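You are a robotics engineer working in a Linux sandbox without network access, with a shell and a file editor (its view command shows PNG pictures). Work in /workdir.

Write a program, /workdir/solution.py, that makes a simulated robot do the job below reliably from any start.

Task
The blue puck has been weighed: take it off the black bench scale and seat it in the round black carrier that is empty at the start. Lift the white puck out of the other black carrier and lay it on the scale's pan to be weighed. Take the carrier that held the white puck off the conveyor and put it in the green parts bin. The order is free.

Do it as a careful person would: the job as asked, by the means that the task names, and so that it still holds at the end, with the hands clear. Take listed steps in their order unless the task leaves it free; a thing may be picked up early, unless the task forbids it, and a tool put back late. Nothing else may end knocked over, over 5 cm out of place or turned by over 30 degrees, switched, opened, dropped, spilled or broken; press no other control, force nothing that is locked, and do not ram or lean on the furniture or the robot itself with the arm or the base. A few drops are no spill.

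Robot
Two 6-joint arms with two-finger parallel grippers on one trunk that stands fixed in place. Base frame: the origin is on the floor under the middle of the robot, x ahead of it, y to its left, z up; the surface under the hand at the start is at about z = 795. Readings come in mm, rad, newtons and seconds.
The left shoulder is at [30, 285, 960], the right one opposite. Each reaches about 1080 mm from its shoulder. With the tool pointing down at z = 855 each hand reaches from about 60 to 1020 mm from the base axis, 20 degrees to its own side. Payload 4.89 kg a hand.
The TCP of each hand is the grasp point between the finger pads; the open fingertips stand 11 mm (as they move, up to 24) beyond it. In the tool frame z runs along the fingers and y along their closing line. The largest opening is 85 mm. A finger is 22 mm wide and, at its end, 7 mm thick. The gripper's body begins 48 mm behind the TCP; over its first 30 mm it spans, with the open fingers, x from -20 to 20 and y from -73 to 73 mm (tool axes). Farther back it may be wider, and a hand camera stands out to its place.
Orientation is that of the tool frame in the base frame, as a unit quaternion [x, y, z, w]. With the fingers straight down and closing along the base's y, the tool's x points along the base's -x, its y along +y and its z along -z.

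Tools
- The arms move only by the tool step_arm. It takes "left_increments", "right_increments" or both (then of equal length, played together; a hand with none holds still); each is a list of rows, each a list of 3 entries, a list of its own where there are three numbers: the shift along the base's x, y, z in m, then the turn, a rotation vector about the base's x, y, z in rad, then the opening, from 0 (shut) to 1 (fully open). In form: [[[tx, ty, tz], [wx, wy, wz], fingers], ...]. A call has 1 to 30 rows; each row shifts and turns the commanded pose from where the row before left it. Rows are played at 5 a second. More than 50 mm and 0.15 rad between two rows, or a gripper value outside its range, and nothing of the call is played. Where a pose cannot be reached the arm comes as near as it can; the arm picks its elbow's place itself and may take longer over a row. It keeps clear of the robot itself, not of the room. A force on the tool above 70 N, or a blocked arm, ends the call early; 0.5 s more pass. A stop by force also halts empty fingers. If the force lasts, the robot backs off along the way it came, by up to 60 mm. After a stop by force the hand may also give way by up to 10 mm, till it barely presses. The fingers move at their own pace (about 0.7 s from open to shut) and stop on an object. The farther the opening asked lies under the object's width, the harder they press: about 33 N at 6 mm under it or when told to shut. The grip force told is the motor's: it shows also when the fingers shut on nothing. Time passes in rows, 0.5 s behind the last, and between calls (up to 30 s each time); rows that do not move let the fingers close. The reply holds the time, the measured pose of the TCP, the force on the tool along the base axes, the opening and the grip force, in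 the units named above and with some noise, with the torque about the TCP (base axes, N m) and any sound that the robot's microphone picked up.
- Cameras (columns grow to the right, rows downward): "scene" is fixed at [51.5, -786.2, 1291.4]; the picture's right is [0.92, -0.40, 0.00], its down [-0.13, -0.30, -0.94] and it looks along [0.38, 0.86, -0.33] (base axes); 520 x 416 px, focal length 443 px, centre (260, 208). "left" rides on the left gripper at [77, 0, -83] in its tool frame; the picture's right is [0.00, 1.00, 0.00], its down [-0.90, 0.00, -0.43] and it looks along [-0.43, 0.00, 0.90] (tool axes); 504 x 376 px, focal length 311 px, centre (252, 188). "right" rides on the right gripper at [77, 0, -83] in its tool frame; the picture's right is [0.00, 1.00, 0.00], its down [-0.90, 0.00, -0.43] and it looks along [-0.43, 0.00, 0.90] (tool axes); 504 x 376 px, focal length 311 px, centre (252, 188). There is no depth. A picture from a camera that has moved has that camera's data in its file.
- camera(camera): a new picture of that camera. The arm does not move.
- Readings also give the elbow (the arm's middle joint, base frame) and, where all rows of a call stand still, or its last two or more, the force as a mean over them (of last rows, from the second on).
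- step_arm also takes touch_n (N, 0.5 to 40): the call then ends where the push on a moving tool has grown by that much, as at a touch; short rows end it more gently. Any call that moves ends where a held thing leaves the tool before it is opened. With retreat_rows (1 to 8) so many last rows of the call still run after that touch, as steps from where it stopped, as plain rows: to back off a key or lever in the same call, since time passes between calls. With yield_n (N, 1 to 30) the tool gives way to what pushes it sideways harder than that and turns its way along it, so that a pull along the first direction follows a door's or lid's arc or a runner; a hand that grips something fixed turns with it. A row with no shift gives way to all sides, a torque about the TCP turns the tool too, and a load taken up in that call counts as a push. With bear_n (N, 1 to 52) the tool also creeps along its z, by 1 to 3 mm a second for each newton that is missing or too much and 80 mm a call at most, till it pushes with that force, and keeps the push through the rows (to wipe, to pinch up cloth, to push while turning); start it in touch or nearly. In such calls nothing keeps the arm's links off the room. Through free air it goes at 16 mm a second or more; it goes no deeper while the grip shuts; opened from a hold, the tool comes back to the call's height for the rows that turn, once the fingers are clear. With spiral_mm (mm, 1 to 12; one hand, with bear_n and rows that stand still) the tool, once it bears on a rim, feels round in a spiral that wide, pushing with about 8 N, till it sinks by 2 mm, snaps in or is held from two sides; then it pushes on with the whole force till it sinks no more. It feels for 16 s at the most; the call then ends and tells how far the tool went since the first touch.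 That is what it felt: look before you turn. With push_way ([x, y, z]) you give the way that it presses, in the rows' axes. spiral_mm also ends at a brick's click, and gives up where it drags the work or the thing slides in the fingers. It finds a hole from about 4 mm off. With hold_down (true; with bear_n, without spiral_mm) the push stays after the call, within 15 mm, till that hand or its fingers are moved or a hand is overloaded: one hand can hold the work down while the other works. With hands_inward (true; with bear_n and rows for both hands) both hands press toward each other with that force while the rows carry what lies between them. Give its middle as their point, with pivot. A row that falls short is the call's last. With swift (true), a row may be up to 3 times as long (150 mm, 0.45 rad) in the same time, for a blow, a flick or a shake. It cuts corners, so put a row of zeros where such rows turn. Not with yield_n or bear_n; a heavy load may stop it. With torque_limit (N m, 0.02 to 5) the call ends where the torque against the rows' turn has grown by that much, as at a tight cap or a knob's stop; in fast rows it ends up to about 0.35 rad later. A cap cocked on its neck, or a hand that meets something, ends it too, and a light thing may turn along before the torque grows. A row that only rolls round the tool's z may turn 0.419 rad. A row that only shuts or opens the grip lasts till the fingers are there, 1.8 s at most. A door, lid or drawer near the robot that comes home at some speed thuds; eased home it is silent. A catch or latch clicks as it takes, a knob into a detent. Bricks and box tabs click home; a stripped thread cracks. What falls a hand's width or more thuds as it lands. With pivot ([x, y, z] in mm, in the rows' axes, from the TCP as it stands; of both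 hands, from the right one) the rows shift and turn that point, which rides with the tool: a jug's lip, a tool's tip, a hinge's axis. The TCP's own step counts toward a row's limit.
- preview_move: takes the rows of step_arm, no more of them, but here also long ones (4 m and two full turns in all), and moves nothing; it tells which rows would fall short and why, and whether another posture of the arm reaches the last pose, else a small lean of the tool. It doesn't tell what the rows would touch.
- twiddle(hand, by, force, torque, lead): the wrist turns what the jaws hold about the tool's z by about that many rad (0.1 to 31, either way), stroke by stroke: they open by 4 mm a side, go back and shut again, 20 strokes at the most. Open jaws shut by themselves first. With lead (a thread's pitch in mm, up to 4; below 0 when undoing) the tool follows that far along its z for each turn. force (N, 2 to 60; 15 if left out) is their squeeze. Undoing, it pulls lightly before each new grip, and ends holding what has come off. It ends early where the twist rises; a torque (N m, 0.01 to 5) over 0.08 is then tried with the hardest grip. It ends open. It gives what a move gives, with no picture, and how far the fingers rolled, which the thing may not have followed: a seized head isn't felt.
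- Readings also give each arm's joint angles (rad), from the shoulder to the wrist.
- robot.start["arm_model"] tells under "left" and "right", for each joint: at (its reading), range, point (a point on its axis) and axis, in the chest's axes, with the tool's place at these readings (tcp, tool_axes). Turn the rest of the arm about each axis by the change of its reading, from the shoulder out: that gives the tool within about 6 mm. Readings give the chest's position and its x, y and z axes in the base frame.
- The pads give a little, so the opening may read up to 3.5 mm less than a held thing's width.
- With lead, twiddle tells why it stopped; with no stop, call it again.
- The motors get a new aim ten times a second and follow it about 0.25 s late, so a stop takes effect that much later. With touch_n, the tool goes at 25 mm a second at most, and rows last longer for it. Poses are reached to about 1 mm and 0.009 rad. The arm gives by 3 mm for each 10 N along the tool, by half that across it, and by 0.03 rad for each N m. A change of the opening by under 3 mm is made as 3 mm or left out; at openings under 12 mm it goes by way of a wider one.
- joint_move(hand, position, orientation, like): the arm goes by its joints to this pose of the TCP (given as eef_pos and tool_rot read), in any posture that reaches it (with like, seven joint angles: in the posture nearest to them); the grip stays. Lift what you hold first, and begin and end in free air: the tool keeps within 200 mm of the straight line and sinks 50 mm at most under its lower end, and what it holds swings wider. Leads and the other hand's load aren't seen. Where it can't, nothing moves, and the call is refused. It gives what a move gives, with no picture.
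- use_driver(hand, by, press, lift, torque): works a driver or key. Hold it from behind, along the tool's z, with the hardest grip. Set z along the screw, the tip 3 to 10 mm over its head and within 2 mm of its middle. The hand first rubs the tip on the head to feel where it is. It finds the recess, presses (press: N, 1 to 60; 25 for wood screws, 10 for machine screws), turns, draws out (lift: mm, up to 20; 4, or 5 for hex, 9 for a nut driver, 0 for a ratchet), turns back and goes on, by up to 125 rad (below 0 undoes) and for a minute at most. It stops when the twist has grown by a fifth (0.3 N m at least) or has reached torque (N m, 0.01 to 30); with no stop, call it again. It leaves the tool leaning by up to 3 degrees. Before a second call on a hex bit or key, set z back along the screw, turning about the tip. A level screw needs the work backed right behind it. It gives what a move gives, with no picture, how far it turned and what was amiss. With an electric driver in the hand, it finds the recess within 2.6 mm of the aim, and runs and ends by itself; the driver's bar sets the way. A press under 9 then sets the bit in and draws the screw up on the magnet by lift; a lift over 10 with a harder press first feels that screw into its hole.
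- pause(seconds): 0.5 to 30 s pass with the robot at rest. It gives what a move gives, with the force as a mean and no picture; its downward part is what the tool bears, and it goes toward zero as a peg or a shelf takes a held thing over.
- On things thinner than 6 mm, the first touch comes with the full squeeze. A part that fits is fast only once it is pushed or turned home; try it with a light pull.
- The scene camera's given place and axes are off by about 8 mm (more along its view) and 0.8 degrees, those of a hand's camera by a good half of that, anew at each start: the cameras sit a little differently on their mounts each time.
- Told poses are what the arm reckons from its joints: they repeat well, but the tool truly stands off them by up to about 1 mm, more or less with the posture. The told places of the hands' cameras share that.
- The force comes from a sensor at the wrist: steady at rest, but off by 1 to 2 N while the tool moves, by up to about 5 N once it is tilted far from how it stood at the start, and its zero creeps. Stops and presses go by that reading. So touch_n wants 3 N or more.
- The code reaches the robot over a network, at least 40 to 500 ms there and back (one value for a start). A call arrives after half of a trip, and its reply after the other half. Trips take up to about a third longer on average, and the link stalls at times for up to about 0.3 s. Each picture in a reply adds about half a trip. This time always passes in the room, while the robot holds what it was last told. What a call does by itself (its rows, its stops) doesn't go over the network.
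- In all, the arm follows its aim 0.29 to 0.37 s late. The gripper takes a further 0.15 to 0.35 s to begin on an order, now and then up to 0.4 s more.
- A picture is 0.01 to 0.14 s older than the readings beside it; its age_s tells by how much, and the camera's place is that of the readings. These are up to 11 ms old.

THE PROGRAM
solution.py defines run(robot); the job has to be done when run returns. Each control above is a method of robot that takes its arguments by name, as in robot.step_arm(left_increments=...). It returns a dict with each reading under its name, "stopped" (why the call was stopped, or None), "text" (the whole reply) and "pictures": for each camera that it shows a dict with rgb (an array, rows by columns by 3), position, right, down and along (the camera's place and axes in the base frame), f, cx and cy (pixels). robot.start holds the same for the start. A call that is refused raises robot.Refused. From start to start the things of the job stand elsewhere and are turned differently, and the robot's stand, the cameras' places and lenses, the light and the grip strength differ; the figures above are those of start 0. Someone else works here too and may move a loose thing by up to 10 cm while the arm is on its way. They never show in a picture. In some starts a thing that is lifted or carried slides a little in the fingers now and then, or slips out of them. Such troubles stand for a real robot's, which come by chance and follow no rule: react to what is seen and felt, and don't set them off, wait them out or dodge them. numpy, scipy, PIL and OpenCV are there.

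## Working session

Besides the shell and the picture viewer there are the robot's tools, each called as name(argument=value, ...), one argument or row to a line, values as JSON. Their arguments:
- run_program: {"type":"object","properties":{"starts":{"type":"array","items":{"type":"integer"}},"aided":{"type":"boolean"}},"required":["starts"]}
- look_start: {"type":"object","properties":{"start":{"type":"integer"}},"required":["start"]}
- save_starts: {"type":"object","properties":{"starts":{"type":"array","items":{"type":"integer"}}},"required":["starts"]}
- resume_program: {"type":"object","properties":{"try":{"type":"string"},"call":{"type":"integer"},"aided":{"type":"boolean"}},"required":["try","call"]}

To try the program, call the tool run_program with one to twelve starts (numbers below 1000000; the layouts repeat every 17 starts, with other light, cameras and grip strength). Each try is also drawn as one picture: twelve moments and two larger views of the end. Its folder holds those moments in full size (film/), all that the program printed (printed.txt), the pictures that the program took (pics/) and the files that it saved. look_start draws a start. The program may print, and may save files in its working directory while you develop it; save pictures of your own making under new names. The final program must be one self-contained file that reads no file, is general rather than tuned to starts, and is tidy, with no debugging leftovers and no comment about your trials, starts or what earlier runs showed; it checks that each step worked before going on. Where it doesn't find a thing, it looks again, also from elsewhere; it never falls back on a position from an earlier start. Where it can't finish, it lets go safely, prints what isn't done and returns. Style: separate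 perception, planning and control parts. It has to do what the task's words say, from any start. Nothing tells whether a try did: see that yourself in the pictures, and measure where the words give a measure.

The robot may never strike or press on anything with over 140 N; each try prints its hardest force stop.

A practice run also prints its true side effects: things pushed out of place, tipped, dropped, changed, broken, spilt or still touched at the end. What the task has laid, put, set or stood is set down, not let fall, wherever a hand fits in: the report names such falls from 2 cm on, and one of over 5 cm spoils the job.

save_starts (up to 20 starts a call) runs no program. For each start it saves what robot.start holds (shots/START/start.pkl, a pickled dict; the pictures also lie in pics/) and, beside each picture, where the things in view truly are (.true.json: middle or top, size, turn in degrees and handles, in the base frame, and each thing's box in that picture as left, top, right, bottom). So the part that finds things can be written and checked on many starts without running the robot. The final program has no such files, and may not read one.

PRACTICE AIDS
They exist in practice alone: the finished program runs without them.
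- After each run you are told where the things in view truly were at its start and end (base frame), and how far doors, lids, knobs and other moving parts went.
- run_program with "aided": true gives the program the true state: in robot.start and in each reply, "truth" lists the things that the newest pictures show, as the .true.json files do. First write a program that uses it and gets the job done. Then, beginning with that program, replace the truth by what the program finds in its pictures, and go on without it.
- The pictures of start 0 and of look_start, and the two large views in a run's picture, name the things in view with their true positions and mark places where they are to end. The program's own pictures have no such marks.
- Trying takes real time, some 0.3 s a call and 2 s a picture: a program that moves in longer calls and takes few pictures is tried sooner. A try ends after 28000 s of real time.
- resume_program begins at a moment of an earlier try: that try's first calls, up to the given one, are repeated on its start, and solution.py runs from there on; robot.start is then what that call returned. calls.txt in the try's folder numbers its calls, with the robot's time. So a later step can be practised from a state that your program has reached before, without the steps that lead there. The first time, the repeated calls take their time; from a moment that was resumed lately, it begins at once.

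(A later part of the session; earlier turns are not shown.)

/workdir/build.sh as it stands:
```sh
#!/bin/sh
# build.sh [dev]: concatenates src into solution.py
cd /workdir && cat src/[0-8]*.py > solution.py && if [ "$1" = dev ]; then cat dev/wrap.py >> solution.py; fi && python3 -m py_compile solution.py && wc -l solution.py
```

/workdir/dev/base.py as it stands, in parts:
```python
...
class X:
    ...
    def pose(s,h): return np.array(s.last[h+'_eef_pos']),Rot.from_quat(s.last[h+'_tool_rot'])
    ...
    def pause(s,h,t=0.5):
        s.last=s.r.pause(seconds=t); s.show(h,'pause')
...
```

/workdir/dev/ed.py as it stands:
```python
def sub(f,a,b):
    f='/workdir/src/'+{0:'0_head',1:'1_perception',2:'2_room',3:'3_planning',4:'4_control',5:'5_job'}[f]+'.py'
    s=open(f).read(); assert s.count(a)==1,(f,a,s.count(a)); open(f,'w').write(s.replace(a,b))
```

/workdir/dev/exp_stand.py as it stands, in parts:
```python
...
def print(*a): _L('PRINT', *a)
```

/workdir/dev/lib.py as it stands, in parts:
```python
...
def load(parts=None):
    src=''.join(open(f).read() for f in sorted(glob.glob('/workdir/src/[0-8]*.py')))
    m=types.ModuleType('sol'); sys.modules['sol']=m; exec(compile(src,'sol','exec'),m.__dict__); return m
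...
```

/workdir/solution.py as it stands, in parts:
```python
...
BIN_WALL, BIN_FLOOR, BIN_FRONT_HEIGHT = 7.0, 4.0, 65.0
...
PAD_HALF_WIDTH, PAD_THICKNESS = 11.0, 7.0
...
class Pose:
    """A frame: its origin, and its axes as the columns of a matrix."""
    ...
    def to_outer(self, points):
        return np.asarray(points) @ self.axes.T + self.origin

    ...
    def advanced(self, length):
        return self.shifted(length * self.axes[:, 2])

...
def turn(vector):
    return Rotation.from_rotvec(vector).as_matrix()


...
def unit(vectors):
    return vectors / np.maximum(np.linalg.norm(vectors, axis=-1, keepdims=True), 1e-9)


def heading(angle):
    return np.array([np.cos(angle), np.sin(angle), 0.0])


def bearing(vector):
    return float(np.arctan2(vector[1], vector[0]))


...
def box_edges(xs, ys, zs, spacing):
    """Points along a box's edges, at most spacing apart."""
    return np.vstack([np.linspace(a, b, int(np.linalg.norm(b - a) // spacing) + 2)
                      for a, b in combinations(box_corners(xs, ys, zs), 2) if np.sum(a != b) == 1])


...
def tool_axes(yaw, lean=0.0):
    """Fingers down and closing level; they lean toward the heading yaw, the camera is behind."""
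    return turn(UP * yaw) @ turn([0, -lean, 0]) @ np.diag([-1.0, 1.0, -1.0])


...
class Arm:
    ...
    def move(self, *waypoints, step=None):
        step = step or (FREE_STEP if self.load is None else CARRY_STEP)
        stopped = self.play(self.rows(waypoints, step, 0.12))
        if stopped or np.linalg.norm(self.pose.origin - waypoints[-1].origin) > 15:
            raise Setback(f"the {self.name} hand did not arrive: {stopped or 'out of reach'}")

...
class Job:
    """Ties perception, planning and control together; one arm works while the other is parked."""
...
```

```bash
cd /workdir; cat src/3_planning.py src/4_control.py
```

```text
# ======================================================================================
# Planning
# ======================================================================================

HOVER = 34.0             # height over a grasp or a setting place from which the last look is taken
ROUTE_MARGIN, END_MARGIN = 20.0, 5.0
FINGERTIP_RISE = 6.5     # fingertips end this far above a puck's foot, clear of a carrier's rim
PINCH_OPENING, PINCH_RADIUS, RIM_WIDTH = 25.0, 44.0, 12.0
FLANK_GAP = 6.0          # how far short of a carrier's flanks the open fingers come down
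AMPLE_ROOM = 110.0       # around a disc's middle, for any grasp
YAWS = np.radians(np.arange(-135, 136, 15))
LEANS = np.radians([0, 12, 22, 32, 42, -15, -30, -45])


def tool_axes(yaw, lean=0.0):
    """Fingers down and closing level; they lean toward the heading yaw, the camera is behind."""
    return turn(UP * yaw) @ turn([0, -lean, 0]) @ np.diag([-1.0, 1.0, -1.0])


def tool_yaw(pose):
    return float(np.arctan2(-pose.axes[0, 1], pose.axes[1, 1]))


def sweep(start, goal, step=np.inf, turn_step=np.inf, least_count=1):
    """Poses along the straight way to the goal; the wrist does not turn through its far side."""
    yaws = tool_yaw(start), tool_yaw(goal)
    first, last = (turn(-UP * yaw) @ pose.axes for yaw, pose in zip(yaws, (start, goal)))
    tipping, shift = turn_vector(last @ first.T), goal.origin - start.origin
    angle = np.hypot(yaws[1] - yaws[0], np.linalg.norm(tipping))
    count = int(np.ceil(max(np.linalg.norm(shift) / step, angle / turn_step, least_count)))
    return [Pose(start.origin + share * shift,
                 turn(UP * np.interp(share, (0, 1), yaws)) @ turn(share * tipping) @ first)
            for share in np.arange(1, count + 1) / count]


@lru_cache(maxsize=None)
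def hand_points(opening):
    """Points that outline the hand, in the tool frame; all but the pads are made a little larger."""
    half, tip = opening / 2, fingertip_reach(opening)
    knuckle = max(66, half + 35)
    boxes = [((-22, 22), (-knuckle, knuckle), (-85, -45)),       # knuckles
             ((-40, 40), (-40, 40), (-142, -78)),                # body
             ((-50, 50), (-50, 50), (-200, -138)),               # wrist
             ((40, 97), (-17, 17), (-116, -78)),                 # camera
             ((-59, -35), (-24, 24), (-122, -79))]               # connector
    finger = [(PAD_HALF_WIDTH, PAD_THICKNESS, (tip - 15, tip)),
              (12, 15, (tip - 35, tip - 13)),
              (18, 32, (-45, tip - 37))]
    boxes += [((-x, x), (side * half, side * (half + thickness)), zs)
              for side in (-1, 1) for x, thickness, zs in finger]
    return np.vstack([box_edges(*box, spacing=BIN_WALL - 2.5) for box in boxes])


def body_points(opening, load=None):
    """The hand's points together with those of the disc that it holds."""
    hand = hand_points(round(opening))
    return hand if load is None else np.vstack([hand, load.corners])


def clearances(poses, body, obstacles):
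    """For each pose and obstacle, the least distance between the body and the obstacle."""
    points = np.array([pose.to_outer(body) for pose in poses])
    return np.column_stack([obstacle.distance(points).min(axis=1) for obstacle in obstacles])


def rank_poses(options, body, obstacles):
    """Of (pose, cost) options, the poses that touch nothing; cheap and roomy ones first."""
    poses, costs = zip(*options)
    gaps = clearances(poses, body, obstacles)
    costs = np.array(costs) + np.sum(np.clip(1 - gaps / 12, 0, None) ** 2, axis=1) * 4
    return [poses[i] for i in np.argsort(costs, kind="stable") if gaps[i].min() > -1.0]


class Terrain:
    """A floor plan of how high the obstacles stand, as they are and widened by the route margins."""
    CELL, CORNER, SIZE = 2.5, np.array([-400.0, -1200.0]), 960

    def __init__(self, obstacles):
        plan = np.zeros((self.SIZE, self.SIZE), np.float32)
        for corners in sorted((thing.corners for thing in obstacles), key=lambda points: points[:, 2].max()):
            cv2.fillConvexPoly(plan, cv2.convexHull(self.cells(corners)), corners[:, 2].max())
        sizes = [2 * round(margin / self.CELL) + 1 for margin in (0, END_MARGIN, ROUTE_MARGIN)]
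        self.plans = np.array([cv2.dilate(plan, cv2.getStructuringElement(cv2.MORPH_ELLIPSE, (size, size)))
                               for size in sizes])

    def cells(self, points):
        return np.round((points[..., :2] - self.CORNER) / self.CELL).astype(np.int32)

    def height(self, points, plan=0):
        cells = np.clip(self.cells(points), 0, self.SIZE - 1)
        return self.plans[plan, cells[..., 1], cells[..., 0]]

    def covers(self, points):
        return bool(np.any(self.height(points) > points[:, 2] + 1))

    def safe_heights(self, places, poses, body):
        """For rows of places, the lowest heights at which the body passes, turned as in the poses.

        Close to the first and the last pose it may pass nearer to things, since it has to be there.
        """
        offsets = np.array([body @ pose.axes.T for pose in poses], np.float32)
        from_ends = [np.linalg.norm((places - poses[i].origin)[..., :2], axis=-1) for i in (0, -1)]
        plans = np.where(np.minimum(*from_ends) < 30, 1, 2)
        ground = self.height(places[..., None, :] + offsets, plans[..., None])
        return np.max(ground - offsets[..., 2], axis=-1) + ROUTE_MARGIN


def plan_route(start, goal, body, terrain):
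    """Waypoints for an empty hand that rise no higher than the things on the way demand."""
    poses = [start, *sweep(start, goal, 15, 0.15)]
    z = terrain.safe_heights(np.array([pose.origin for pose in poses]), poses, body).max()
    z = max(z, min(start.origin[2], goal.origin[2]))
    return [pose.at_height(z) for pose in (start, goal) if pose.origin[2] < z] + [goal]


def plan_carries(start, goal, body, load, terrain, loose_things):
    """A few routes for a held disc, with one bend and as low as may be; the safest first.

    A route is the safer the less far the disc would fall from it, above all near other things.
    """
    leg, steps = 20, np.arange(-210, 211, 30)
    poses = [start, *sweep(start, goal, least_count=2 * leg)]
    bends = poses[leg].origin + np.vstack([np.zeros(3), box_corners(steps, steps, [0])])
    places = np.hstack([np.linspace(start.origin, bends, leg, endpoint=False, axis=1),
                        np.linspace(bends, goal.origin, leg + 1, axis=1)])
    rises = np.ceil((terrain.safe_heights(places, poses, body) - goal.origin[2] - 3) / 6) * 6
    rises[:, -1] = np.maximum(rises[:, -1], 0)
    rises[:, 0] = np.maximum(rises[:, 0], min(start.origin[2] - goal.origin[2], 0))
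    rises = np.minimum(np.maximum.accumulate(rises, 1), np.maximum.accumulate(rises[:, ::-1], 1)[:, ::-1])
    routes = np.repeat(places, 2, axis=1)
    routes[:, 1:-1, 2] = goal.origin[2] + np.repeat(np.maximum(rises[:, :-1], rises[:, 1:]), 2, axis=1)

    centres = (routes[:, :-1] + routes[:, 1:]) / 2 + poses[leg].axes @ load.centre
    falls = centres[..., 2] - load.kind.height / 2 - terrain.height(centres)
    gaps = np.min([thing.distance(centres * [1, 1, 0] + UP * TABLE_Z) for thing in loose_things], axis=0)
    risks = 25 + falls + 10 * np.clip(1 - gaps / 60, 0, 1) * np.maximum(falls - 30, 0)
    costs = np.sum(risks * np.linalg.norm(np.diff(routes, axis=1), axis=-1), axis=1)

    def corners(route):
        at_step = abs(np.diff(route[:, 2])) > 0.5
        return [Pose(route[i], poses[i // 2].axes) for i in range(1, len(route) - 1)
                if at_step[i - 1] or at_step[i] or i == 2 * leg] + [goal]

    return [corners(route) for route in routes[[*np.argsort(costs)[:2], 0]]]


def look_pose(target, distance, mount, axes):
    """The tool pose that shows the target in the upper part of the picture, clear of the fingers."""
    return Pose(target - axes @ mount.to_outer(distance * unit(np.array([0, -0.19, 1]))), axes)


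def look_poses(target, distance, mount, slanting):
    """(pose, cost) options for looking at the target, from above or slanting in under something."""
    leans = [25, 12] if slanting else [0, 12, 25, -15]
    turns = product(np.radians([0, 45, -45, 90, -90]), np.radians(leans))
    return [(look_pose(target, distance, mount, tool_axes(*angles)), order)
            for order, angles in enumerate(turns)]


def side_poses(target, side, mount):
    """Poses that show the target from the left (side 1) or the right (-1), out of the other arm's way."""
    return [look_pose(target, distance, mount, tool_axes(-side * yaw, lean))
            for distance, yaw, lean in product((600, 520), (1.57, 1.1), (0.5, 0.35))]


def puck_grasps(puck):
    """(pose, cost) options for taking a puck across its diameter.

    One that stands on its rim is taken at a slant, so that the opposite slant lays it flat.
    """
    ways = product([puck.normal], YAWS, LEANS)
    if puck.stands:
        ways = [(face, bearing(-face), -np.pi / 4) for face in (puck.normal, -puck.normal)]
    options = []
    for face, yaw, lean in ways:
        frame = Pose(puck.centre - face * puck.kind.height / 2, turn_between(UP, face))
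        axes = tool_axes(yaw, lean)
        tip = heading(yaw) * 5 * np.tan(lean) + UP * (FINGERTIP_RISE + 10 * abs(np.sin(lean)))
        tcp = tip - axes[:, 2] * fingertip_reach(2 * puck.kind.radius)
        options.append((frame @ Pose(tcp, axes), abs(yaw) + 0.8 * abs(lean)))
    return options


def rim_pinches(carrier):
    """(pose, cost) options for taking a carrier by its rim, one fingertip on the recess floor."""
    frame = Pose(carrier.top - carrier.normal * RECESS_DEPTH, turn_between(UP, carrier.normal))
    options = []
    for yaw, lean, side in product(YAWS, LEANS, (1, -1)):
        axes = tool_axes(yaw, lean)
        tip = side * PINCH_RADIUS * axes[:, 1] + 9 * (UP * abs(np.sin(lean)) - heading(yaw) * np.sin(lean))
        tcp = tip - axes[:, 2] * fingertip_reach(PINCH_OPENING)
        options.append((frame @ Pose(tcp, axes), 0.2 * abs(yaw) + 0.5 * side * axes[0, 1] + 5 * abs(lean)))
    return options


def flank_grasps(carrier):
    """(pose, cost) options for a carrier that lies upside down.

    It is wider than the open jaws, so they take it by its flanks, short of its middle.
    """
    frame = Pose(carrier.top - carrier.normal * CARRIER.height, turn_between(UP, carrier.normal))
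    short = np.sqrt(CARRIER.radius ** 2 - (FULL_OPENING / 2) ** 2) + PAD_HALF_WIDTH + FLANK_GAP
    height = fingertip_reach(FULL_OPENING) + 1.5
    return [(frame @ Pose(height * UP - short * heading(yaw), tool_axes(yaw)), abs(yaw)) for yaw in YAWS]


@dataclass(frozen=True)
class Grip:
    """A way of holding a disc."""
    grasps: Callable         # where the fingers may come down
    opening: float           # of the fingers before and after the hold
    width: float             # of the part between them
    probe: float = 0.0       # how much deeper they feel for the floor under them
    advance: float = 0.0     # how far they go forward from there before they shut


ACROSS = Grip(puck_grasps, FULL_OPENING, 2 * BLUE_PUCK.radius)
BY_RIM = Grip(rim_pinches, PINCH_OPENING, RIM_WIDTH, probe=4.0)
BY_FLANKS = Grip(flank_grasps, FULL_OPENING, FULL_OPENING, probe=5.5, advance=FLANK_GAP + 4)


def setting_pose(load, foot, yaw, tipping=(0.0, 0.0)):
    """The tool pose at which the held disc rests over foot, level but for the tipping."""
    axes = turn(UP * yaw) @ turn([*tipping, 0]) @ turn_between(tool_axes(0) @ load.normal, UP) @ tool_axes(0)
    held = load.carried_by(Pose(np.zeros(3), axes))
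    return Pose(foot - [held.centre[0], held.centre[1], held.lowest], axes)


def level_settings(load, foot, present_yaw):
    """(pose, cost) options for setting the held disc down level."""
    return [(setting_pose(load, foot, yaw), abs(yaw - present_yaw) + 0.5 * abs(yaw))
            for yaw in (present_yaw, *YAWS)]


def bin_settings(load, bin_frame, present_yaw):
    """(pose, cost) options in the bin; tipping the far edge down lifts the camera over the wall."""
    yaws = (bin_frame.yaw + np.arange(4) * np.pi / 2 + np.pi) % (2 * np.pi) - np.pi
    ahead, leftward = unit((tool_axes(0) @ load.centre)[:2])
    options = []
    for yaw, along, pitch, roll in product(yaws[abs(yaws) < YAWS[-1] + 0.1], (-30, -15, 0, 15, 30),
                                           np.radians([9, 13, 17]), np.radians([0, 4, 8])):
        foot = bin_frame.to_outer([along, 0, BIN_FLOOR]) + (4 + 4 * ahead) * heading(yaw)
        pose = setting_pose(load, foot, yaw, (-leftward * pitch, ahead * pitch + roll))
        options.append((pose, 0.1 * abs(yaw - present_yaw) + 0.1 * abs(yaw) + 3 * pitch + 4 * roll))
    return options


def room_around(places, obstacles):
    """How far places on the table, which is the first obstacle, lie from what is beside or over them."""
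    return np.min([obstacle.distance(places + UP * height)
                   for obstacle, height in product(obstacles[1:], (10, 120))], axis=0)


def table_settings(load, present, places, obstacles):
    """(pose, cost) options for putting the held disc aside at one of these places on the table."""
    room = room_around(places, obstacles)
    return [(setting_pose(load, foot, 0.0), flat_distance(foot, present.origin) / 100)
            for foot in places[room > min(load.kind.radius + 25, room.max() - 1)]]


def way_out(disc, places, obstacles):
    """The shift that slides a disc along the table to a much roomier one of the places, or None."""
    foot = np.array([*disc.centre[:2], TABLE_Z])
    room = np.minimum(room_around(np.linspace(foot, places, 20, axis=1), obstacles), AMPLE_ROOM)
    free = np.all(room > np.minimum(room[:, :1] - 1, disc.kind.radius + 4), axis=1)
    free &= room[:, -1] > room[:, 0] + 20
    if disc.lowest > TABLE_Z + 6 or not free.any():
        return None
    costs = np.linalg.norm(places - foot, axis=1) - 2 * room[:, -1]
    return places[free][np.argmin(costs[free])] - foot


def top_touches(disc, shift):
    """(pose, cost) options for resting the shut fingertips on a disc in order to slide it by shift."""
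    options = []
    for yaw, lean, share in product(YAWS, LEANS, (0.3, 0.5, 0.7)):
        axes = tool_axes(yaw, lean)
        lowest_corner = axes @ [PAD_HALF_WIDTH * np.sign(lean), 0, fingertip_reach(0)]
        tcp = disc.top + share * disc.kind.radius * unit(shift) - lowest_corner
        options.append((Pose(tcp, axes), abs(yaw) + abs(lean) + share))
    return options


# ======================================================================================
# Control
# ======================================================================================

FREE_STEP, CARRY_STEP, DRAG_STEP, FEEL_STEP = 45.0, 30.0, 7.0, 3.0      # mm a row
TOUCH_FORCE, DRAG_FORCE = 4.0, 8.0                                      # N


class Setback(Exception):
    """Something did not go as planned; the step may be tried again."""


class Missed(Setback):
    """The fingers did not get hold of the thing."""


class Slipped(Setback):
    """The held thing has left the fingers."""


class Arm:
    """One arm, with its gripper and camera. load is the held disc, in the tool frame."""

    def __init__(self, robot, name):
        self.robot, self.name = robot, name
        self.side = 1 if name == "left" else -1
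        self.load, self.load_name, self.load_width, self.grip = None, None, 0.0, None
        self.opening_asked = FULL_OPENING
        self.take_readings(robot.start)
        picture = robot.start["pictures"][name]
        self.mount = self.told_mount = self.pose.inverse() @ camera_pose(picture)
        self.calibration_views = [View(picture, self.pose, self.told_mount, self.opening)]

    def take_readings(self, reply):
        self.pose = Pose(np.array(reply[f"{self.name}_eef_pos"], float),
                         Rotation.from_quat(reply[f"{self.name}_tool_rot"]).as_matrix())
        self.opening = float(reply[f"{self.name}_opening"])

    def body(self):
        return body_points(self.opening, self.load)

    def rows(self, waypoints, step, turn_step):
        """Rows that lead through the waypoints, each at most step long and turning by turn_step."""
        poses = [self.pose]
        for waypoint in waypoints:
            poses += sweep(poses[-1], waypoint, step, turn_step)
        return [[((b.origin - a.origin) / 1000).tolist(), turn_vector(b.axes @ a.axes.T).tolist(),
                 self.opening_asked / FULL_OPENING] for a, b in zip(poses, poses[1:])]

    def reaches(self, waypoints):
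        try:
            reply = self.robot.preview_move(**{f"{self.name}_increments": self.rows(waypoints, 150, 0.6)})
        except self.robot.Refused:
            return False
        return "every row is in reach" in reply["text"]

    def play(self, rows, **options):
        """Play rows and return why they were stopped, if they were."""
        for first in range(0, len(rows), 30):
            try:
                reply = self.robot.step_arm(**{f"{self.name}_increments": rows[first:first + 30]}, **options)
            except self.robot.Refused as refusal:
                raise Setback(f"a move was refused: {refusal}") from refusal
            self.take_readings(reply)
            stopped = reply["stopped"] or ""
            if self.load is not None and ("left the tool" in stopped or self.opening < self.load_width - 5):
                raise Slipped(f"the {self.load_name} slipped out of the fingers")
            if stopped:
                break
        return stopped

    def move(self, *waypoints, step=None):
        step = step or (FREE_STEP if self.load is None else CARRY_STEP)
        stopped = self.play(self.rows(waypoints, step, 0.12))
        if stopped or np.linalg.norm(self.pose.origin - waypoints[-1].origin) > 15:
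            raise Setback(f"the {self.name} hand did not arrive: {stopped or 'out of reach'}")

    def feel(self, goal, step=FEEL_STEP):
        """Move slowly toward the goal until something is touched; returns whether it was."""
        return bool(self.play(self.rows([goal], step, 0.05), touch_n=TOUCH_FORCE))

    def set_opening(self, opening):
        self.opening_asked = min(opening, FULL_OPENING)
        self.play(self.rows([self.pose], FREE_STEP, 0.12))

    def take(self, name, disc, grip, grasp):
        """Come down to the grasp, shut the fingers, and check that they hold what they should."""
        self.move(grasp.advanced(-HOVER))
        self.feel(grasp.advanced(grip.probe))
        if grasp.to_inner(self.pose.origin)[2] < -2.5:
            raise Missed(f"the fingers met something on their way down to the {name}")
        if grip.probe:
            self.move(self.pose.shifted(0.5 * UP - grip.advance * self.pose.axes[:, 0]), step=FEEL_STEP)
        self.set_opening(0.0)
        if abs(self.opening - grip.width) > 4.5:
            raise Missed(f"the fingers missed the {name}")
        held = disc.carried_by(self.pose.inverse())
        self.load, self.load_name = replace(held, normal=-np.sign(held.normal[2]) * held.normal), name
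        self.load_width, self.grip = self.opening, grip

    def drag(self, touch, shift):
        """Rest the fingertips on what lies at this pose, slide it by shift, and lift off."""
        if not self.feel(touch.advanced(9)):
            raise Setback("the fingertips found nothing to rest on")
        rows = self.rows([self.pose.shifted(shift)], DRAG_STEP, 0.05)
        self.play(rows, bear_n=DRAG_FORCE, push_way=(-UP).tolist())
        self.move(self.pose.advanced(-HOVER))

    def let_go(self, opening):
        """Open the fingers; returns the disc that they held, in the base frame."""
        disc, self.load = self.load.carried_by(self.pose), None
        self.set_opening(opening)
        return disc

    def look(self):
        """A new view. The first ones also calibrate the camera; a held disc is measured anew."""
        picture = self.robot.camera(camera=self.name)["pictures"][self.name]
        self.pose = camera_pose(picture) @ self.told_mount.inverse()
        if len(self.calibration_views) < 3 and self.opening > FULL_OPENING - 1:
            views = self.calibration_views
            views.append(View(picture, self.pose, self.told_mount, self.opening))
            self.mount = calibrate_mount(views[-1], np.mean([view.brightness for view in views], axis=0))
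        view = View(picture, self.pose, self.mount, self.opening)
        if self.load is not None:
            held = fit_held(view, self.load.carried_by(self.pose))
            if held is not None:
                self.load = held.carried_by(self.pose.inverse())
            view.hide_disc(self.load.carried_by(self.pose))
        return view
```

```bash
cd /workdir; cat src/5_job.py; cat dev/wrap.py
```

```text
# ======================================================================================
# The job
# ======================================================================================

ROUNDS, ATTEMPTS, APPROACHES, DRAGS = 3, 8, 5, 2
FAR_LOOK, BELT_LOOK = 480.0, 380.0
CLOSE_LOOK = {BLUE: 170.0, WHITE: 290.0, SEAT: 250.0, SPARE: 290.0, SCALE: 380.0, BIN: 430.0}
BENCH_PLACES = [np.array([x, y, TABLE_Z]) for x, y in
                [(420, -220), (400, 270), (620, 50), (280, -350), (620, -400), (620, 400), (280, 50),
                 (300, 480), (450, -620)]]
BELT_PLACES = [np.array([x, y, BELT_Z]) for x, y in [(830, 160), (830, -120), (830, 420)]]


class Impasse(Setback):
    """A setback after which the same step would fail in the same way."""


class Job:
    """Ties perception, planning and control together; one arm works while the other is parked."""

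    def __init__(self, robot):
        self.robot = robot
        self.left, self.right = Arm(robot, "left"), Arm(robot, "right")
        self.room = Room()
        self.parked = set()
        self.grips = {BLUE: [ACROSS], WHITE: [ACROSS], SPARE: [BY_RIM, BY_FLANKS]}
        self.picks = 0

    # ---- Getting about ----------------------------------------------------------------

    def other(self, arm):
        return self.right if arm is self.left else self.left

    def arms_for(self, name, place):
        """Both arms, first the one that suits this thing at this place."""
        boundary = 130 if name in (BLUE, SEAT) else -200
        return (self.left, self.right) if place[1] > boundary else (self.right, self.left)

    def travel(self, arm, poses, back=0.0, rise=0.0):
        """Go to the first pose that is in reach with room to rise; returns it, or None.

        The hand stops short of it: by back along the fingers, and by rise above.
        """
        depth = self.room.depth_under_conveyor(arm.pose.to_outer(arm.body()))
        if depth > 0:
            arm.move(arm.pose.shifted(-depth * heading(0)), step=15)
        without = [] if arm.load is None else [arm.load_name]
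        terrain, body = Terrain(self.room.obstacles(without)), arm.body()
        for pose in islice(poses, 16):
            goal = pose.advanced(-back).shifted(rise * UP)
            if terrain.covers(goal.to_outer(body)):
                continue
            if arm.load is None:
                routes = [plan_route(arm.pose, goal, body, terrain)]
            else:
                loose_things = self.room.loose_things(without)
                routes = plan_carries(arm.pose, goal, body, arm.load, terrain, loose_things)
            for route in routes:
                if arm.reaches([*route, pose, pose.shifted((HOVER + 10) * UP)]):
                    self.parked.discard(arm)
                    arm.move(*route)
                    return pose
        return None

    def use(self, arm):
        """The arm, once the other one has made way."""
        self.park(self.other(arm))
        return arm

    def park(self, arm):
        """Take the arm to its own side, with its camera on the scale."""
        if arm not in self.parked and SCALE in self.room.things:
            if self.travel(arm, side_poses(self.room.place_of(SCALE), arm.side, arm.mount)) is None:
                raise Impasse(f"the {arm.name} hand cannot make way")
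            self.parked.add(arm)

    # ---- Looking ----------------------------------------------------------------------

    def look_at(self, name, target, distance):
        """A view of the place where a thing may be, or None if no hand gets there."""
        slanting = self.room.depth_under_conveyor(target[None]) > -20
        for arm in self.arms_for(name, target):
            poses = rank_poses(look_poses(target, distance, arm.mount, slanting), body_points(FULL_OPENING),
                               self.room.obstacles())
            if self.travel(self.use(arm), poses) is not None:
                if arm.opening_asked < FULL_OPENING:
                    arm.set_opening(FULL_OPENING)
                return arm.look()
        return None

    def locate(self, name):
        """Find a thing, first where it is expected; returns a close view of it."""
        room, close = self.room, CLOSE_LOOK[name]
        places = BENCH_PLACES + (BELT_PLACES if name in (WHITE, SPARE) else [])
        looks = []
        if name in room.things:
            expected = room.place_of(name)
            places = sorted(places, key=lambda place: np.linalg.norm(place - expected))
            looks = [(expected, close), (expected, FAR_LOOK)]
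        elif name == WHITE:
            places = BELT_PLACES
        looks += [(place, FAR_LOOK if place[2] < BELT_Z else BELT_LOOK) for place in places]
        for target, distance in looks:
            for _ in range(3):
                view = self.look_at(name, target, distance)
                if view is None or not room.spot(view, name):
                    break
                if distance == close and flat_distance(room.place_of(name), target) < 45:
                    return view
                target, distance = room.place_of(name), close
        raise Impasse(f"the {name} is nowhere to be seen")

    def watch_scale(self, arm):
        """Let a parked arm find the scale, from elsewhere if need be; returns whether it did."""
        others = iter(side_poses(self.room.place_of(SCALE), arm.side, arm.mount)[1:])
        while not self.room.spot(arm.look(), SCALE):
            if self.travel(arm, others) is None:
                return False
        return True

    def survey(self):
        """Get to know where everything stands, from afar where that is enough."""
        for place, names in zip(BENCH_PLACES, [(BLUE, SEAT, SCALE), (BIN,)]):
            view = self.look_at(names[0], place, FAR_LOOK)
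            for name in names if view else ():
                self.room.spot(view, name)
        for name in (SCALE, BIN, WHITE, SEAT):
            if name == BIN or name not in self.room.things:
                self.locate(name)

    # ---- Picking up and setting down --------------------------------------------------

    def hover_over(self, name, poses, opening):
        """Bring a hand with this opening over one of the poses at a disc; returns arm and pose, or None."""
        disc = self.room.things[name]
        for arm in self.arms_for(name, disc.centre) if poses else ():
            if arm.opening_asked != opening:
                arm.set_opening(opening)
            pose = self.travel(self.use(arm), poses, back=HOVER)
            if pose is not None:
                return arm, pose
        return None

    def draw_out(self, name):
        """Slide a disc that lies hemmed in on the table into the open; returns whether that was tried."""
        disc, obstacles = self.room.things[name], self.room.obstacles(without=[name])
        shift = way_out(disc, self.room.table_places(), obstacles)
        if shift is None:
            return False
        poses = [pose for pose in rank_poses(top_touches(disc, shift), body_points(0), obstacles)
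                 if clearances(sweep(pose, pose.shifted(shift), 20), body_points(0), obstacles).min() > -1]
        hovering = self.hover_over(name, poses, 0.0)
        if hovering is None:
            return False
        arm, touch = hovering
        arm.drag(touch, shift)
        self.room.things[name] = replace(disc, centre=disc.centre + shift)
        self.locate(name)
        return True

    def hover_to_pick(self, name):
        """Bring a hand over the disc, making room first if need be; returns the arm, grasp and grip."""
        for grip in self.grips[name]:
            for drags in range(DRAGS + 1):
                options = [(pose, cost + self.room.overhang(pose.origin) / 10)
                           for pose, cost in grip.grasps(self.room.things[name])]
                grasps = rank_poses(options, body_points(grip.opening), self.room.obstacles(without=[name]))
                hovering = self.hover_over(name, grasps, grip.opening)
                if hovering is not None:
                    return *hovering, grip
                if drags == DRAGS or not self.draw_out(name):
                    break
        raise Impasse(f"no hand can get at the {name}")

    def approach(self, name):
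        """Hover over a disc, as hover_to_pick does, until two looks agree on its place."""
        confirmed = False
        for _ in range(APPROACHES):
            arm, grasp, grip = self.hover_to_pick(name)
            expected = self.room.things[name]
            if self.room.spot(arm.look(), name) or confirmed:
                if self.room.things[name].is_near(expected):
                    return arm, grasp.shifted(self.room.things[name].centre - expected.centre), grip
            else:
                self.locate(name)
                confirmed = self.room.things[name].is_near(expected)
        raise Setback(f"the {name} does not stay where it was seen")

    def pick(self, name):
        """Take a disc up; returns the arm that holds it. A grip that misses goes last next time."""
        arm, grasp, grip = self.approach(name)
        self.picks += 1
        try:
            arm.take(name, self.room.things[name], grip, grasp)
        except Missed:
            self.grips[name].sort(key=lambda other: other is grip)
            raise
        arm.move(arm.pose.shifted(ROUTE_MARGIN * UP), step=10)
        return arm

    def hover_to_set(self, arm, options, height):
        """Bring the held disc over the best of these setting poses; returns that pose."""
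        obstacles = self.room.obstacles(without=[arm.load_name] + [SEAT] * (arm.load_name == BLUE))
        body = np.vstack([arm.body(), body_points(arm.grip.opening)])
        ranked = rank_poses([(pose.shifted(2 * UP), cost) for pose, cost in options], body, obstacles)
        pose = self.travel(arm, [pose.shifted(-2 * UP) for pose in ranked], rise=height)
        if pose is None:
            raise Setback(f"there is no room to set the {arm.load_name} down")
        return pose

    def set_down(self, arm, pose):
        """Lower the held disc until it rests at about this pose, and let go.

        A carrier, held off its middle, may turn in the fingers before it pushes back.
        """
        yields = arm.load.kind is CARRIER
        touched = arm.feel(pose.shifted((-4 if yields else -9) * UP), step=5)
        if not (touched or yields) or arm.pose.origin[2] > pose.origin[2] + 15:
            raise Setback(f"the {arm.load_name} did not come to rest where it should")
        self.release(arm)

    def release(self, arm):
        """Let go of a disc that rests, and draw the fingers clear of it."""
        name = arm.load_name
        self.room.things[name] = arm.let_go(arm.grip.opening)
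        self.room.fallen.discard(name)
        free = arm.pose.shifted(arm.grip.advance / 2 * arm.pose.axes[:, 0])
        arm.move(free, free.shifted(HOVER * UP), step=15)

    def put_aside(self, arm):
        """Set the held disc down on a free part of the table, or else on what is under it."""
        try:
            obstacles = self.room.obstacles(without=[arm.load_name])
            options = table_settings(arm.load, arm.pose, self.room.table_places(), obstacles)
            self.set_down(arm, self.hover_to_set(arm, options, ROUTE_MARGIN))
        except Slipped:
            raise
        except Setback:
            arm.feel(arm.pose.shifted((TABLE_Z - 9 - arm.load.carried_by(arm.pose).lowest) * UP), step=5)
            self.release(arm)

    def recover(self, setback):
        """After a setback, leave both hands empty."""
        print(f"Setback: {setback}.")
        for arm in (self.left, self.right):
            try:
                if arm.load is not None and not isinstance(setback, Slipped):
                    self.put_aside(arm)
                elif arm.load is not None:
                    self.room.note_fall(arm.load_name, arm.let_go(arm.load_width + 9))
                    self.robot.pause(seconds=1.0)
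                elif arm not in self.parked:
                    if arm.opening_asked == 0:
                        arm.set_opening(arm.opening + 14)
                    arm.move(arm.pose.shifted(ROUTE_MARGIN * UP))
            except Slipped as slip:
                self.recover(slip)
            except Setback as trouble:
                print(f"Setback: {trouble}.")

    # ---- The three steps, each with its check -----------------------------------------

    def blue_is_seated(self):
        self.locate(SEAT)
        view = self.locate(BLUE)
        puck, seat = self.room.things[BLUE], self.room.things[SEAT]
        return (flat_distance(puck.centre, seat.centre) < 20 and is_seated(view, puck, seat)
                and BLUE not in self.room.fallen)

    def seat_blue(self):
        room = self.room
        arm = self.pick(BLUE)
        for _ in range(APPROACHES):
            expected = room.things[SEAT]
            options = level_settings(arm.load, expected.top - RECESS_DEPTH * UP, tool_yaw(arm.pose))
            self.hover_to_set(arm, options, HOVER)
            if not room.spot(arm.look(), SEAT):
                raise Setback(f"the {SEAT} is not where it was")
            if room.things[SEAT].is_near(expected) and self.lower_into_seat(arm):
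                return self.release(arm)
        raise Setback(f"the {BLUE} does not go into the carrier")

    def lower_into_seat(self, arm):
        """Lower the puck until it touches; returns whether it got down to the floor of the recess."""
        floor = np.array([*self.room.things[SEAT].centre[:2], TABLE_Z + CARRIER.height - RECESS_DEPTH])
        seated = setting_pose(arm.load, floor, tool_yaw(arm.pose))
        over_rim = seated.shifted((RECESS_DEPTH + 4) * UP)
        if not arm.feel(over_rim, step=5) and flat_distance(arm.pose.origin, over_rim.origin) > 0.3:
            arm.move(over_rim)
        return arm.feel(seated.shifted(-5 * UP)) and arm.pose.origin[2] < seated.origin[2] + 2.2

    def white_is_on_pan(self):
        self.locate(WHITE)
        if WHITE in self.room.fallen or is_on_conveyor(self.room.things[WHITE]):
            return False
        self.locate(SCALE)
        return self.room.lies_on_pan(self.room.things[WHITE])

    def lay_white(self):
        room = self.room
        if BLUE in room.things and flat_distance(room.things[BLUE].centre, room.pan_middle()) < 100:
            raise Impasse("the pan is not free")
        arm = self.pick(WHITE)
        for _ in range(APPROACHES):
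            expected = room.pan_middle()
            options = level_settings(arm.load, expected, tool_yaw(arm.pose))
            pose = self.hover_to_set(arm, options, ROUTE_MARGIN)
            if not self.watch_scale(self.other(arm)):
                raise Setback(f"the {SCALE} is not where it was")
            if flat_distance(room.pan_middle(), expected) < 14:
                arm.look()
                return self.set_down(arm, setting_pose(arm.load, expected, tool_yaw(pose)))
        raise Setback(f"the {SCALE} does not stay where it was seen")

    def spare_is_in_bin(self):
        try:
            self.locate(SPARE)
        except Impasse:
            if shows_black_in_bin(self.locate(BIN), self.room.things[BIN]):
                return True
            raise
        if is_on_conveyor(self.room.things[SPARE]):
            return False
        self.locate(BIN)
        return self.room.lies_in_bin(self.room.things[SPARE])

    def bin_spare(self):
        room = self.room
        arm = self.pick(SPARE)
        for _ in range(APPROACHES):
            expected, load = room.things[BIN], arm.load
            options = bin_settings(load, expected, tool_yaw(arm.pose))
            pose = self.hover_to_set(arm, options, BIN_HEIGHT + ROUTE_MARGIN)
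            if not room.spot(arm.look(), BIN):
                raise Setback(f"the {BIN} is not where it was")
            ends = [[BIN_LENGTH / 2, 0, 0], [-BIN_LENGTH / 2, 0, 0]]
            shift = abs(room.things[BIN].to_outer(ends) - expected.to_outer(ends)).max()
            if shift < 6 and arm.load.is_near(load):
                return self.set_down(arm, pose)
        raise Setback(f"the {BIN} does not stay where it was seen")

    # ---- The whole --------------------------------------------------------------------

    def see_through(self, check, act):
        """Act until the check holds; returns whether it does."""
        for attempt in range(ATTEMPTS + 1):
            try:
                if check():
                    return True
                if attempt < ATTEMPTS:
                    act()
            except Setback as setback:
                self.recover(setback)
                if isinstance(setback, Impasse):
                    break
        return False

    def work(self):
        """Do the steps, then go over them again until a round needs no work. Returns what is undone."""
        steps = {"seating the blue puck in the carrier": (self.blue_is_seated, self.seat_blue),
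                 "laying the white puck on the scale's pan": (self.white_is_on_pan, self.lay_white),
                 "putting the conveyor's carrier in the bin": (self.spare_is_in_bin, self.bin_spare)}
        undone = list(steps)
        try:
            self.survey()
            for _ in range(ROUNDS):
                picks = self.picks
                undone = [title for title, step in steps.items() if not self.see_through(*step)]
                if self.picks == picks:
                    break
            for arm in (self.left, self.right):
                self.park(arm)
        except Setback as setback:
            self.recover(setback)
        return undone


def run(robot):
    undone = Job(robot).work()
    print("Not done: " + "; ".join(undone) + "." if undone else "All three steps are done.")


# ---- development wrapper ----
import pickle as _pk, time as _tm, traceback as _tb, sys as _sys
_log = open('log.txt', 'w')
def _L(*a): _log.write(' '.join(str(x) for x in a) + '\n'); _log.flush()
_print = print
def print(*a): _print(*a); _L('PRINT', *a)
def _r(x, n=0): return np.round(x, n).tolist() if n else np.round(x).astype(int).tolist()
def _d(t):
    if t is None: return None
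    if isinstance(t, Disc): return f'{_r(t.centre,1)} tilt {np.degrees(t.tilt):.0f} sup {t.support:.2f}'
    return f'{_r(t.origin,1)} yaw {np.degrees(t.yaw):.1f}'
class _Proxy:
    def __init__(s, r): s._r = r; s.start = r.start; s.Refused = r.Refused; s.n = 0; s.calls = 0; s.truth = []; s.t = 0
    def resumed(s):
        s.start = dict(s._r.pause(seconds=0.5)); s.start['pictures'] = {h: s._r.camera(camera=h)['pictures'][h] for h in ('left', 'right')}; return s
    def __getattr__(s, name):
        f = getattr(s._r, name)
        def g(**k):
            s.calls += 1
            try: rep = f(**k)
            except Exception as e: _L(s.calls, name, 'EXC', e); raise
            s.t = rep.get('time', s.t)
            h = 'left' if 'left_increments' in k else 'right'
            if name == 'camera':
                s.truth = rep.get('truth', [])
            elif name == 'preview_move':
                if 'every row is in reach' not in rep['text']: _L(s.calls, 'preview', h, rep['text'][:150].replace('\n', ' '))
            elif name == 'step_arm':
                for h in ('left', 'right'):
                    if h + '_increments' not in k: continue
                    R = Rotation.from_quat(rep[h + '_tool_rot']).as_matrix()
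                    _L(s.calls, f't{s.t}', h, len(k[h + '_increments']), {a: b for a, b in k.items() if 'incr' not in a} or '', rep[h + '_eef_pos'], 'yaw', _r(np.degrees(tool_yaw(Pose(0, R)))), 'tip', _r(np.degrees(np.arccos(min(1, -R[2, 2])))), 'F', rep[h + '_wrist_force'], 'o', rep[h + '_opening'], (rep['stopped'] or '')[:80])
            else: _L(s.calls, name, k, (rep.get('stopped') or '')[:80])
            return rep
        return g
_look = Arm.look
def _look2(s):
    v = _look(s); P = s.robot
    _pk.dump(dict(picture=v.picture, tool=(v.tool.origin, v.tool.axes), mount=(s.mount.origin, s.mount.axes), opening=v.opening, truth=P.truth, hand=s.name, hidden=np.packbits(v.hidden)), open(f'v{P.n:03d}.pkl', 'wb'))
    _L(P.calls, 'PIC', P.n, s.name, _r(s.pose.origin, 1), ('held ' + _d(s.load)) if s.load is not None else '', '|', ' '.join(f"{t['name'].replace('puck carrier','K').replace('parts bin','bin').replace('bench scale','S')}{_r(t.get('centre', t.get('top')))}{t.get('tilt') or ''}" for t in P.truth if t['name'] in ('puck', 'puck carrier', 'carrier', 'parts bin', 'bench scale')))
    P.n += 1
    return v
Arm.look = _look2
_spot = Room.spot
def _spot2(s, v, name):
    t = _tm.process_time(); ok = _spot(s, v, name); _L('   spot', name, _d(s.things[name]) if ok else None, f'{_tm.process_time()-t:.1f}s'); return ok
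Room.spot = _spot2
_run = run
def run(robot):
    try: _run(_Proxy(robot))
    except Exception: print(_tb.format_exc()[-900:])
```

```bash
cd /workdir; ls shots | head -30; python3 -c "
import pickle,pprint,numpy as np
s=pickle.load(open('shots/5/start.pkl','rb'))
pprint.pprint(s['arm_model'],width=160)
print({k:v for k,v in s.items() if k not in ('pictures','arm_model','text','truth')})
"; head -5 runs/034_start5/calls.txt | cut -c1-300; sed -n 85,86p runs/034_start5/calls.txt | cut -c1-300
```

```text
0
1
10
11
12
13
14
15
16
2
3
4
5
6
7
8
9
{'left': {'at': [-0.06475, 0.04677, 0.0, 1.39295, 1.4399, 1.56957, -0.06423],
          'axis': [[0.0, 0.0, -1.0],
                   [-0.0647, 0.9979, 0.0],
                   [0.0, 0.0, 0.0],
                   [-0.0647, 0.9979, 0.0],
                   [0.0647, -0.9979, 0.0],
                   [0.9979, 0.0647, 0.0002],
                   [-0.0002, 0.0013, 1.0]],
          'point': [[60.0, 420.0, 0.0],
                    [68.9, 282.3, 0.0],
                    [68.9, 282.3, 0.0],
                    [80.3, 414.3, 424.5],
                    [468.1, 439.4, 475.7],
                    [476.3, 312.7, 475.7],
                    [576.2, 319.1, 375.8]],
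          'range': [[-2.96706, 2.96706], [-1.65806, 1.95477], [0.0, 0.0], [0.03491, 2.86234], [-1.15192, 4.76475], [-2.96706, 2.96706], [-3.05433, 3.05433]],
          'slides': [False, False, False, False, False, False, False],
          'tcp': [576.2, 318.9, 233.7],
          'tool_axes': [[-1.0, -0.0006, -0.0002], [-0.0006, 1.0, -0.0013], [0.0002, -0.0013, -1.0]]},
 'right': {'at': [0.25203, -0.1398, 0.0, 1.49191, 1.35403, 1.57115, 0.2529],
           'axis': [[0.0, 0.0, 1.0],
                    [-0.2494, 0.9684, 0.0],
                    [0.0, 0.0, 0.0],
                    [-0.2494, 0.9684, 0.0],
                    [0.2494, -0.9684, 0.0],
                    [-0.9684, -0.2494, -0.0019],
                    [0.0019, 0.0002, -1.0]],
           'point': [[60.0, -420.0, 0.0],
                     [25.6, -286.4, 0.0],
                     [25.6, -286.4, 0.0],
                     [0.9, -428.0, 420.9],
                     [371.5, -332.6, 505.9],
                     [339.8, -209.6, 505.9],
                     [436.9, -184.6, 406.1]],
           'range': [[-2.96706, 2.96706], [-1.65806, 1.95477], [0.0, 0.0], [0.03491, 2.86234], [-1.15192, 4.76475], [-2.96706, 2.96706], [-3.05433, 3.05433]],
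           'slides': [False, False, False, False, False, False, False],
           'tcp': [437.1, -184.6, 264.0],
           'tool_axes': [[-1.0, 0.0009, -0.0019], [0.0009, 1.0, 0.0002], [0.0019, 0.0002, -1.0]]}}
{'stopped': None, 'time': 0.0, 'left_eef_pos': [576.1, 318.8, 1193.5], 'left_tool_rot': [0.0, 1.0, -0.001, 0.0], 'left_wrist_force': [0.0, 0.0, 0.0], 'left_ft_torque': [0.0, 0.0, 0.0], 'left_opening': 85.0, 'left_gripper_force': 0.0, 'left_joint angles': [-0.065, 0.047, 0.0, 1.393, 1.44, 1.569, -0.065], 'left_elbow': [79.7, 414.1, 1385.0], 'right_eef_pos': [437.1, -184.6, 1224.2], 'right_tool_rot': [0.0, 1.0, 0.0, 0.001], 'right_wrist_force': [0.0, 0.0, 0.0], 'right_ft_torque': [0.0, 0.0, 0.0], 'right_opening': 85.0, 'right_gripper_force': 0.0, 'right_joint angles': [0.251, -0.14, 0.0, 1.492, 1.354, 1.571, 0.253], 'right_elbow': [0.8, -428.0, 1381.1], 'chest position': [-0.1, -0.0, 960.1], 'chest axes': [[1.0, 0.0, 0.0], [0.0, 1.0, 0.0], [0.0, 0.0, 1.0]]}
1 0.2 s preview_move
2 1.3 s step_arm
3 1.4 s camera
4 3.2 s preview_move
5 6.8 s step_arm
85 112.7 s step_arm
86 115.7 s preview_move
```

View /workdir/runs/034_start5/film/07_116s.png

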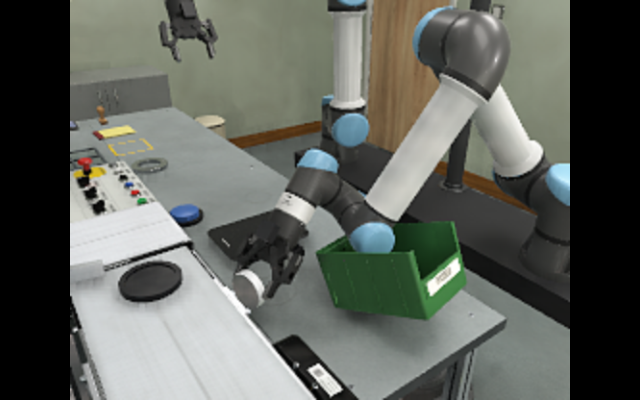

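```bash
cd /workdir; cp -r src dev/src_v6; cd dev; cat ed.py; python3 - <<'EOF'
from ed import sub
sub(0, '''PAD_HALF_WIDTH, PAD_THICKNESS = 11.0, 7.0
''', '''PAD_HALF_WIDTH, PAD_THICKNESS = 11.0, 7.0
ARM_AXIS = (60.0, 420.0)                     # x and sideways distance of the upright axis of each arm
WRIST_BACK, WRIST_INSET = 242.0, 134.0       # the wrist lies behind the TCP, inside the arm's plane
WRIST_LINKS = [((-55, 145), (-45, 45), (-45, 45)), ((55, 145), (45, 185), (-45, 45))]
''')
sub(3, '''def clearances(poses, body, obstacles):''', '''WRIST_OUTLINE = np.vstack([box_edges(*box, spacing=BIN_WALL - 2.5) for box in WRIST_LINKS])


def wrist_points(pose, side):
    """Points that outline the links between hand and forearm, which hang low when the hand leans."""
    origin = pose.advanced(-WRIST_BACK).origin
    reach = origin[:2] - np.multiply(ARM_AXIS, (1, side))
    outward = heading(bearing(reach) + side * np.arccos(max(-1, -WRIST_INSET / np.linalg.norm(reach))))
    backward = side * unit(np.cross(outward, pose.axes[:, 2]))
    return Pose(origin, np.column_stack([backward, outward, np.cross(backward, outward)])).to_outer(WRIST_OUTLINE)


def clearances(poses, body, obstacles):''')
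EOF
cd ..; ./build.sh; cat >> solution.py <<'EOF'

def run(robot):
    job = Job(robot)
    model = robot.start['arm_model']
    for arm in (job.left, job.right):
        home = arm.pose
        for xyz, yaw, lean in [((600, 250, 1150), 0, 45), ((500, 300, 1150), 70, 45), ((500, 300, 1150), -100, 45), ((400, 250, 1120), 0, -45), ((700, 200, 1150), 30, 30)]:
            arm.move(Pose(np.array(xyz, float) * [1, arm.side, 1], tool_axes(np.radians(yaw), np.radians(lean))))
            rep = robot.pause(seconds=0.5)
            m = model[arm.name]; q = np.array(rep[arm.name + '_joint angles']) - m['at']
            T = Pose(np.array(rep['chest position']), np.eye(3)); pts = []
            for p, a, d in zip(m['point'], m['axis'], q):
                pts.append(T.to_outer(p)); R = turn(np.array(a) * d); T = T @ Pose(p - R @ p, R)
            global WRIST_OUTLINE
            WRIST_OUTLINE = np.array([[100., 0, 0], [100, 127, 0]])
            print(arm.name, yaw, lean, np.round(wrist_points(arm.pose, arm.side) - [pts[5], pts[4]]).tolist())
        arm.move(home)
EOF
```

```text
def sub(f,a,b):
    f='/workdir/src/'+{0:'0_head',1:'1_perception',2:'2_room',3:'3_planning',4:'4_control',5:'5_job'}[f]+'.py'
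    s=open(f).read(); assert s.count(a)==1,(f,a,s.count(a)); open(f,'w').write(s.replace(a,b))
1609 solution.py
```

run_program(
  starts=[5],
  aided=true,
)

```text
start 5: the program ran to its end; ended at 53 s after 22 calls; force stops 0; side effects: none; picture: runs/035_start5/film.png
truly, at the start (base frame, mm): puck middle [588.0, -85.0, 822.0], turned -90.0 degrees; carrier top [688.0, -290.0, 803.0], turned 123.0 degrees; puck middle [896.0, 164.0, 963.0], turned -90.0 degrees; bench scale pan top [588.0, -85.0, 813.0], turned -90.0 degrees; puck carrier middle [896.0, 164.0, 952.0], turned -90.0 degrees; good bin top [485.0, 375.0, 799.0], turned -174.0 degrees; parts bin middle [485.0, 375.0, 857.0], turned -174.0 degrees; bench scale tare button middle [484.0, -140.0, 814.0], slid to -0.0 (shut 0.0, open 2.0); bench scale middle [570.0, -85.0, 804.0], turned -90.0 degrees
truly, at the end (base frame, mm): puck middle [588.0, -85.0, 822.0], turned -90.0 degrees; carrier top [688.0, -290.0, 803.0], turned 123.0 degrees; puck middle [896.0, 164.0, 963.0], turned -90.0 degrees; bench scale pan top [588.0, -85.0, 813.0], turned -90.0 degrees; puck carrier middle [896.0, 164.0, 952.0], turned -90.0 degrees; good bin top [485.0, 375.0, 799.0], turned -174.0 degrees; parts bin middle [485.0, 375.0, 857.0], turned -174.0 degrees; bench scale tare button middle [484.0, -140.0, 814.0], slid to -0.0 (shut 0.0, open 2.0); bench scale middle [570.0, -85.0, 804.0], turned -90.0 degrees
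truly, parts that move: bench scale tare button slides from 0 (shut) to 2 (open) mm: -0 at the start, -0 to -0 on the way, -0 at the end; start button slides from 0 (shut) to 4 (open) mm: -0 at the start, -0 to -0 on the way, -0 at the end; stop button slides from 0 (shut) to 4 (open) mm: -0 at the start, -0 to -0 on the way, -0 at the end; reset button slides from 0 (shut) to 4 (open) mm: -0 at the start, -0 to -0 on the way, -0 at the end; direction switch turns from -30 (shut) to 30 (open) degrees: -30 at the start, -30 to -30 on the way, -30 at the end; jog button slides from 0 (shut) to 4 (open) mm: -0 at the start, -0 to -0 on the way, -0 at the end; camera hold switch turns from -30 (shut) to 30 (open) degrees: -30 at the start, -30 to -30 on the way, -30 at the end
left 0 45 [[0.0, 1.0, 1.0], [-0.0, 1.0, 1.0]]
left 70 45 [[1.0, -0.0, -1.0], [1.0, -0.0, -1.0]]
left -100 45 [[1.0, -0.0, 0.0], [1.0, -0.0, 0.0]]
left 0 -45 [[-0.0, -0.0, 0.0], [-0.0, -0.0, 0.0]]
left 30 30 [[1.0, 0.0, 1.0], [1.0, 0.0, 1.0]]
right 0 45 [[0.0, -0.0, 1.0], [-0.0, -0.0, 1.0]]
right 70 45 [[-1.0, -0.0, -1.0], [-1.0, 0.0, -1.0]]
right -100 45 [[0.0, -0.0, -1.0], [0.0, -0.0, -1.0]]
right 0 -45 [[0.0, 1.0, -0.0], [0.0, 1.0, -0.0]]
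right 30 30 [[0.0, 1.0, 0.0], [1.0, 1.0, 0.0]]
```

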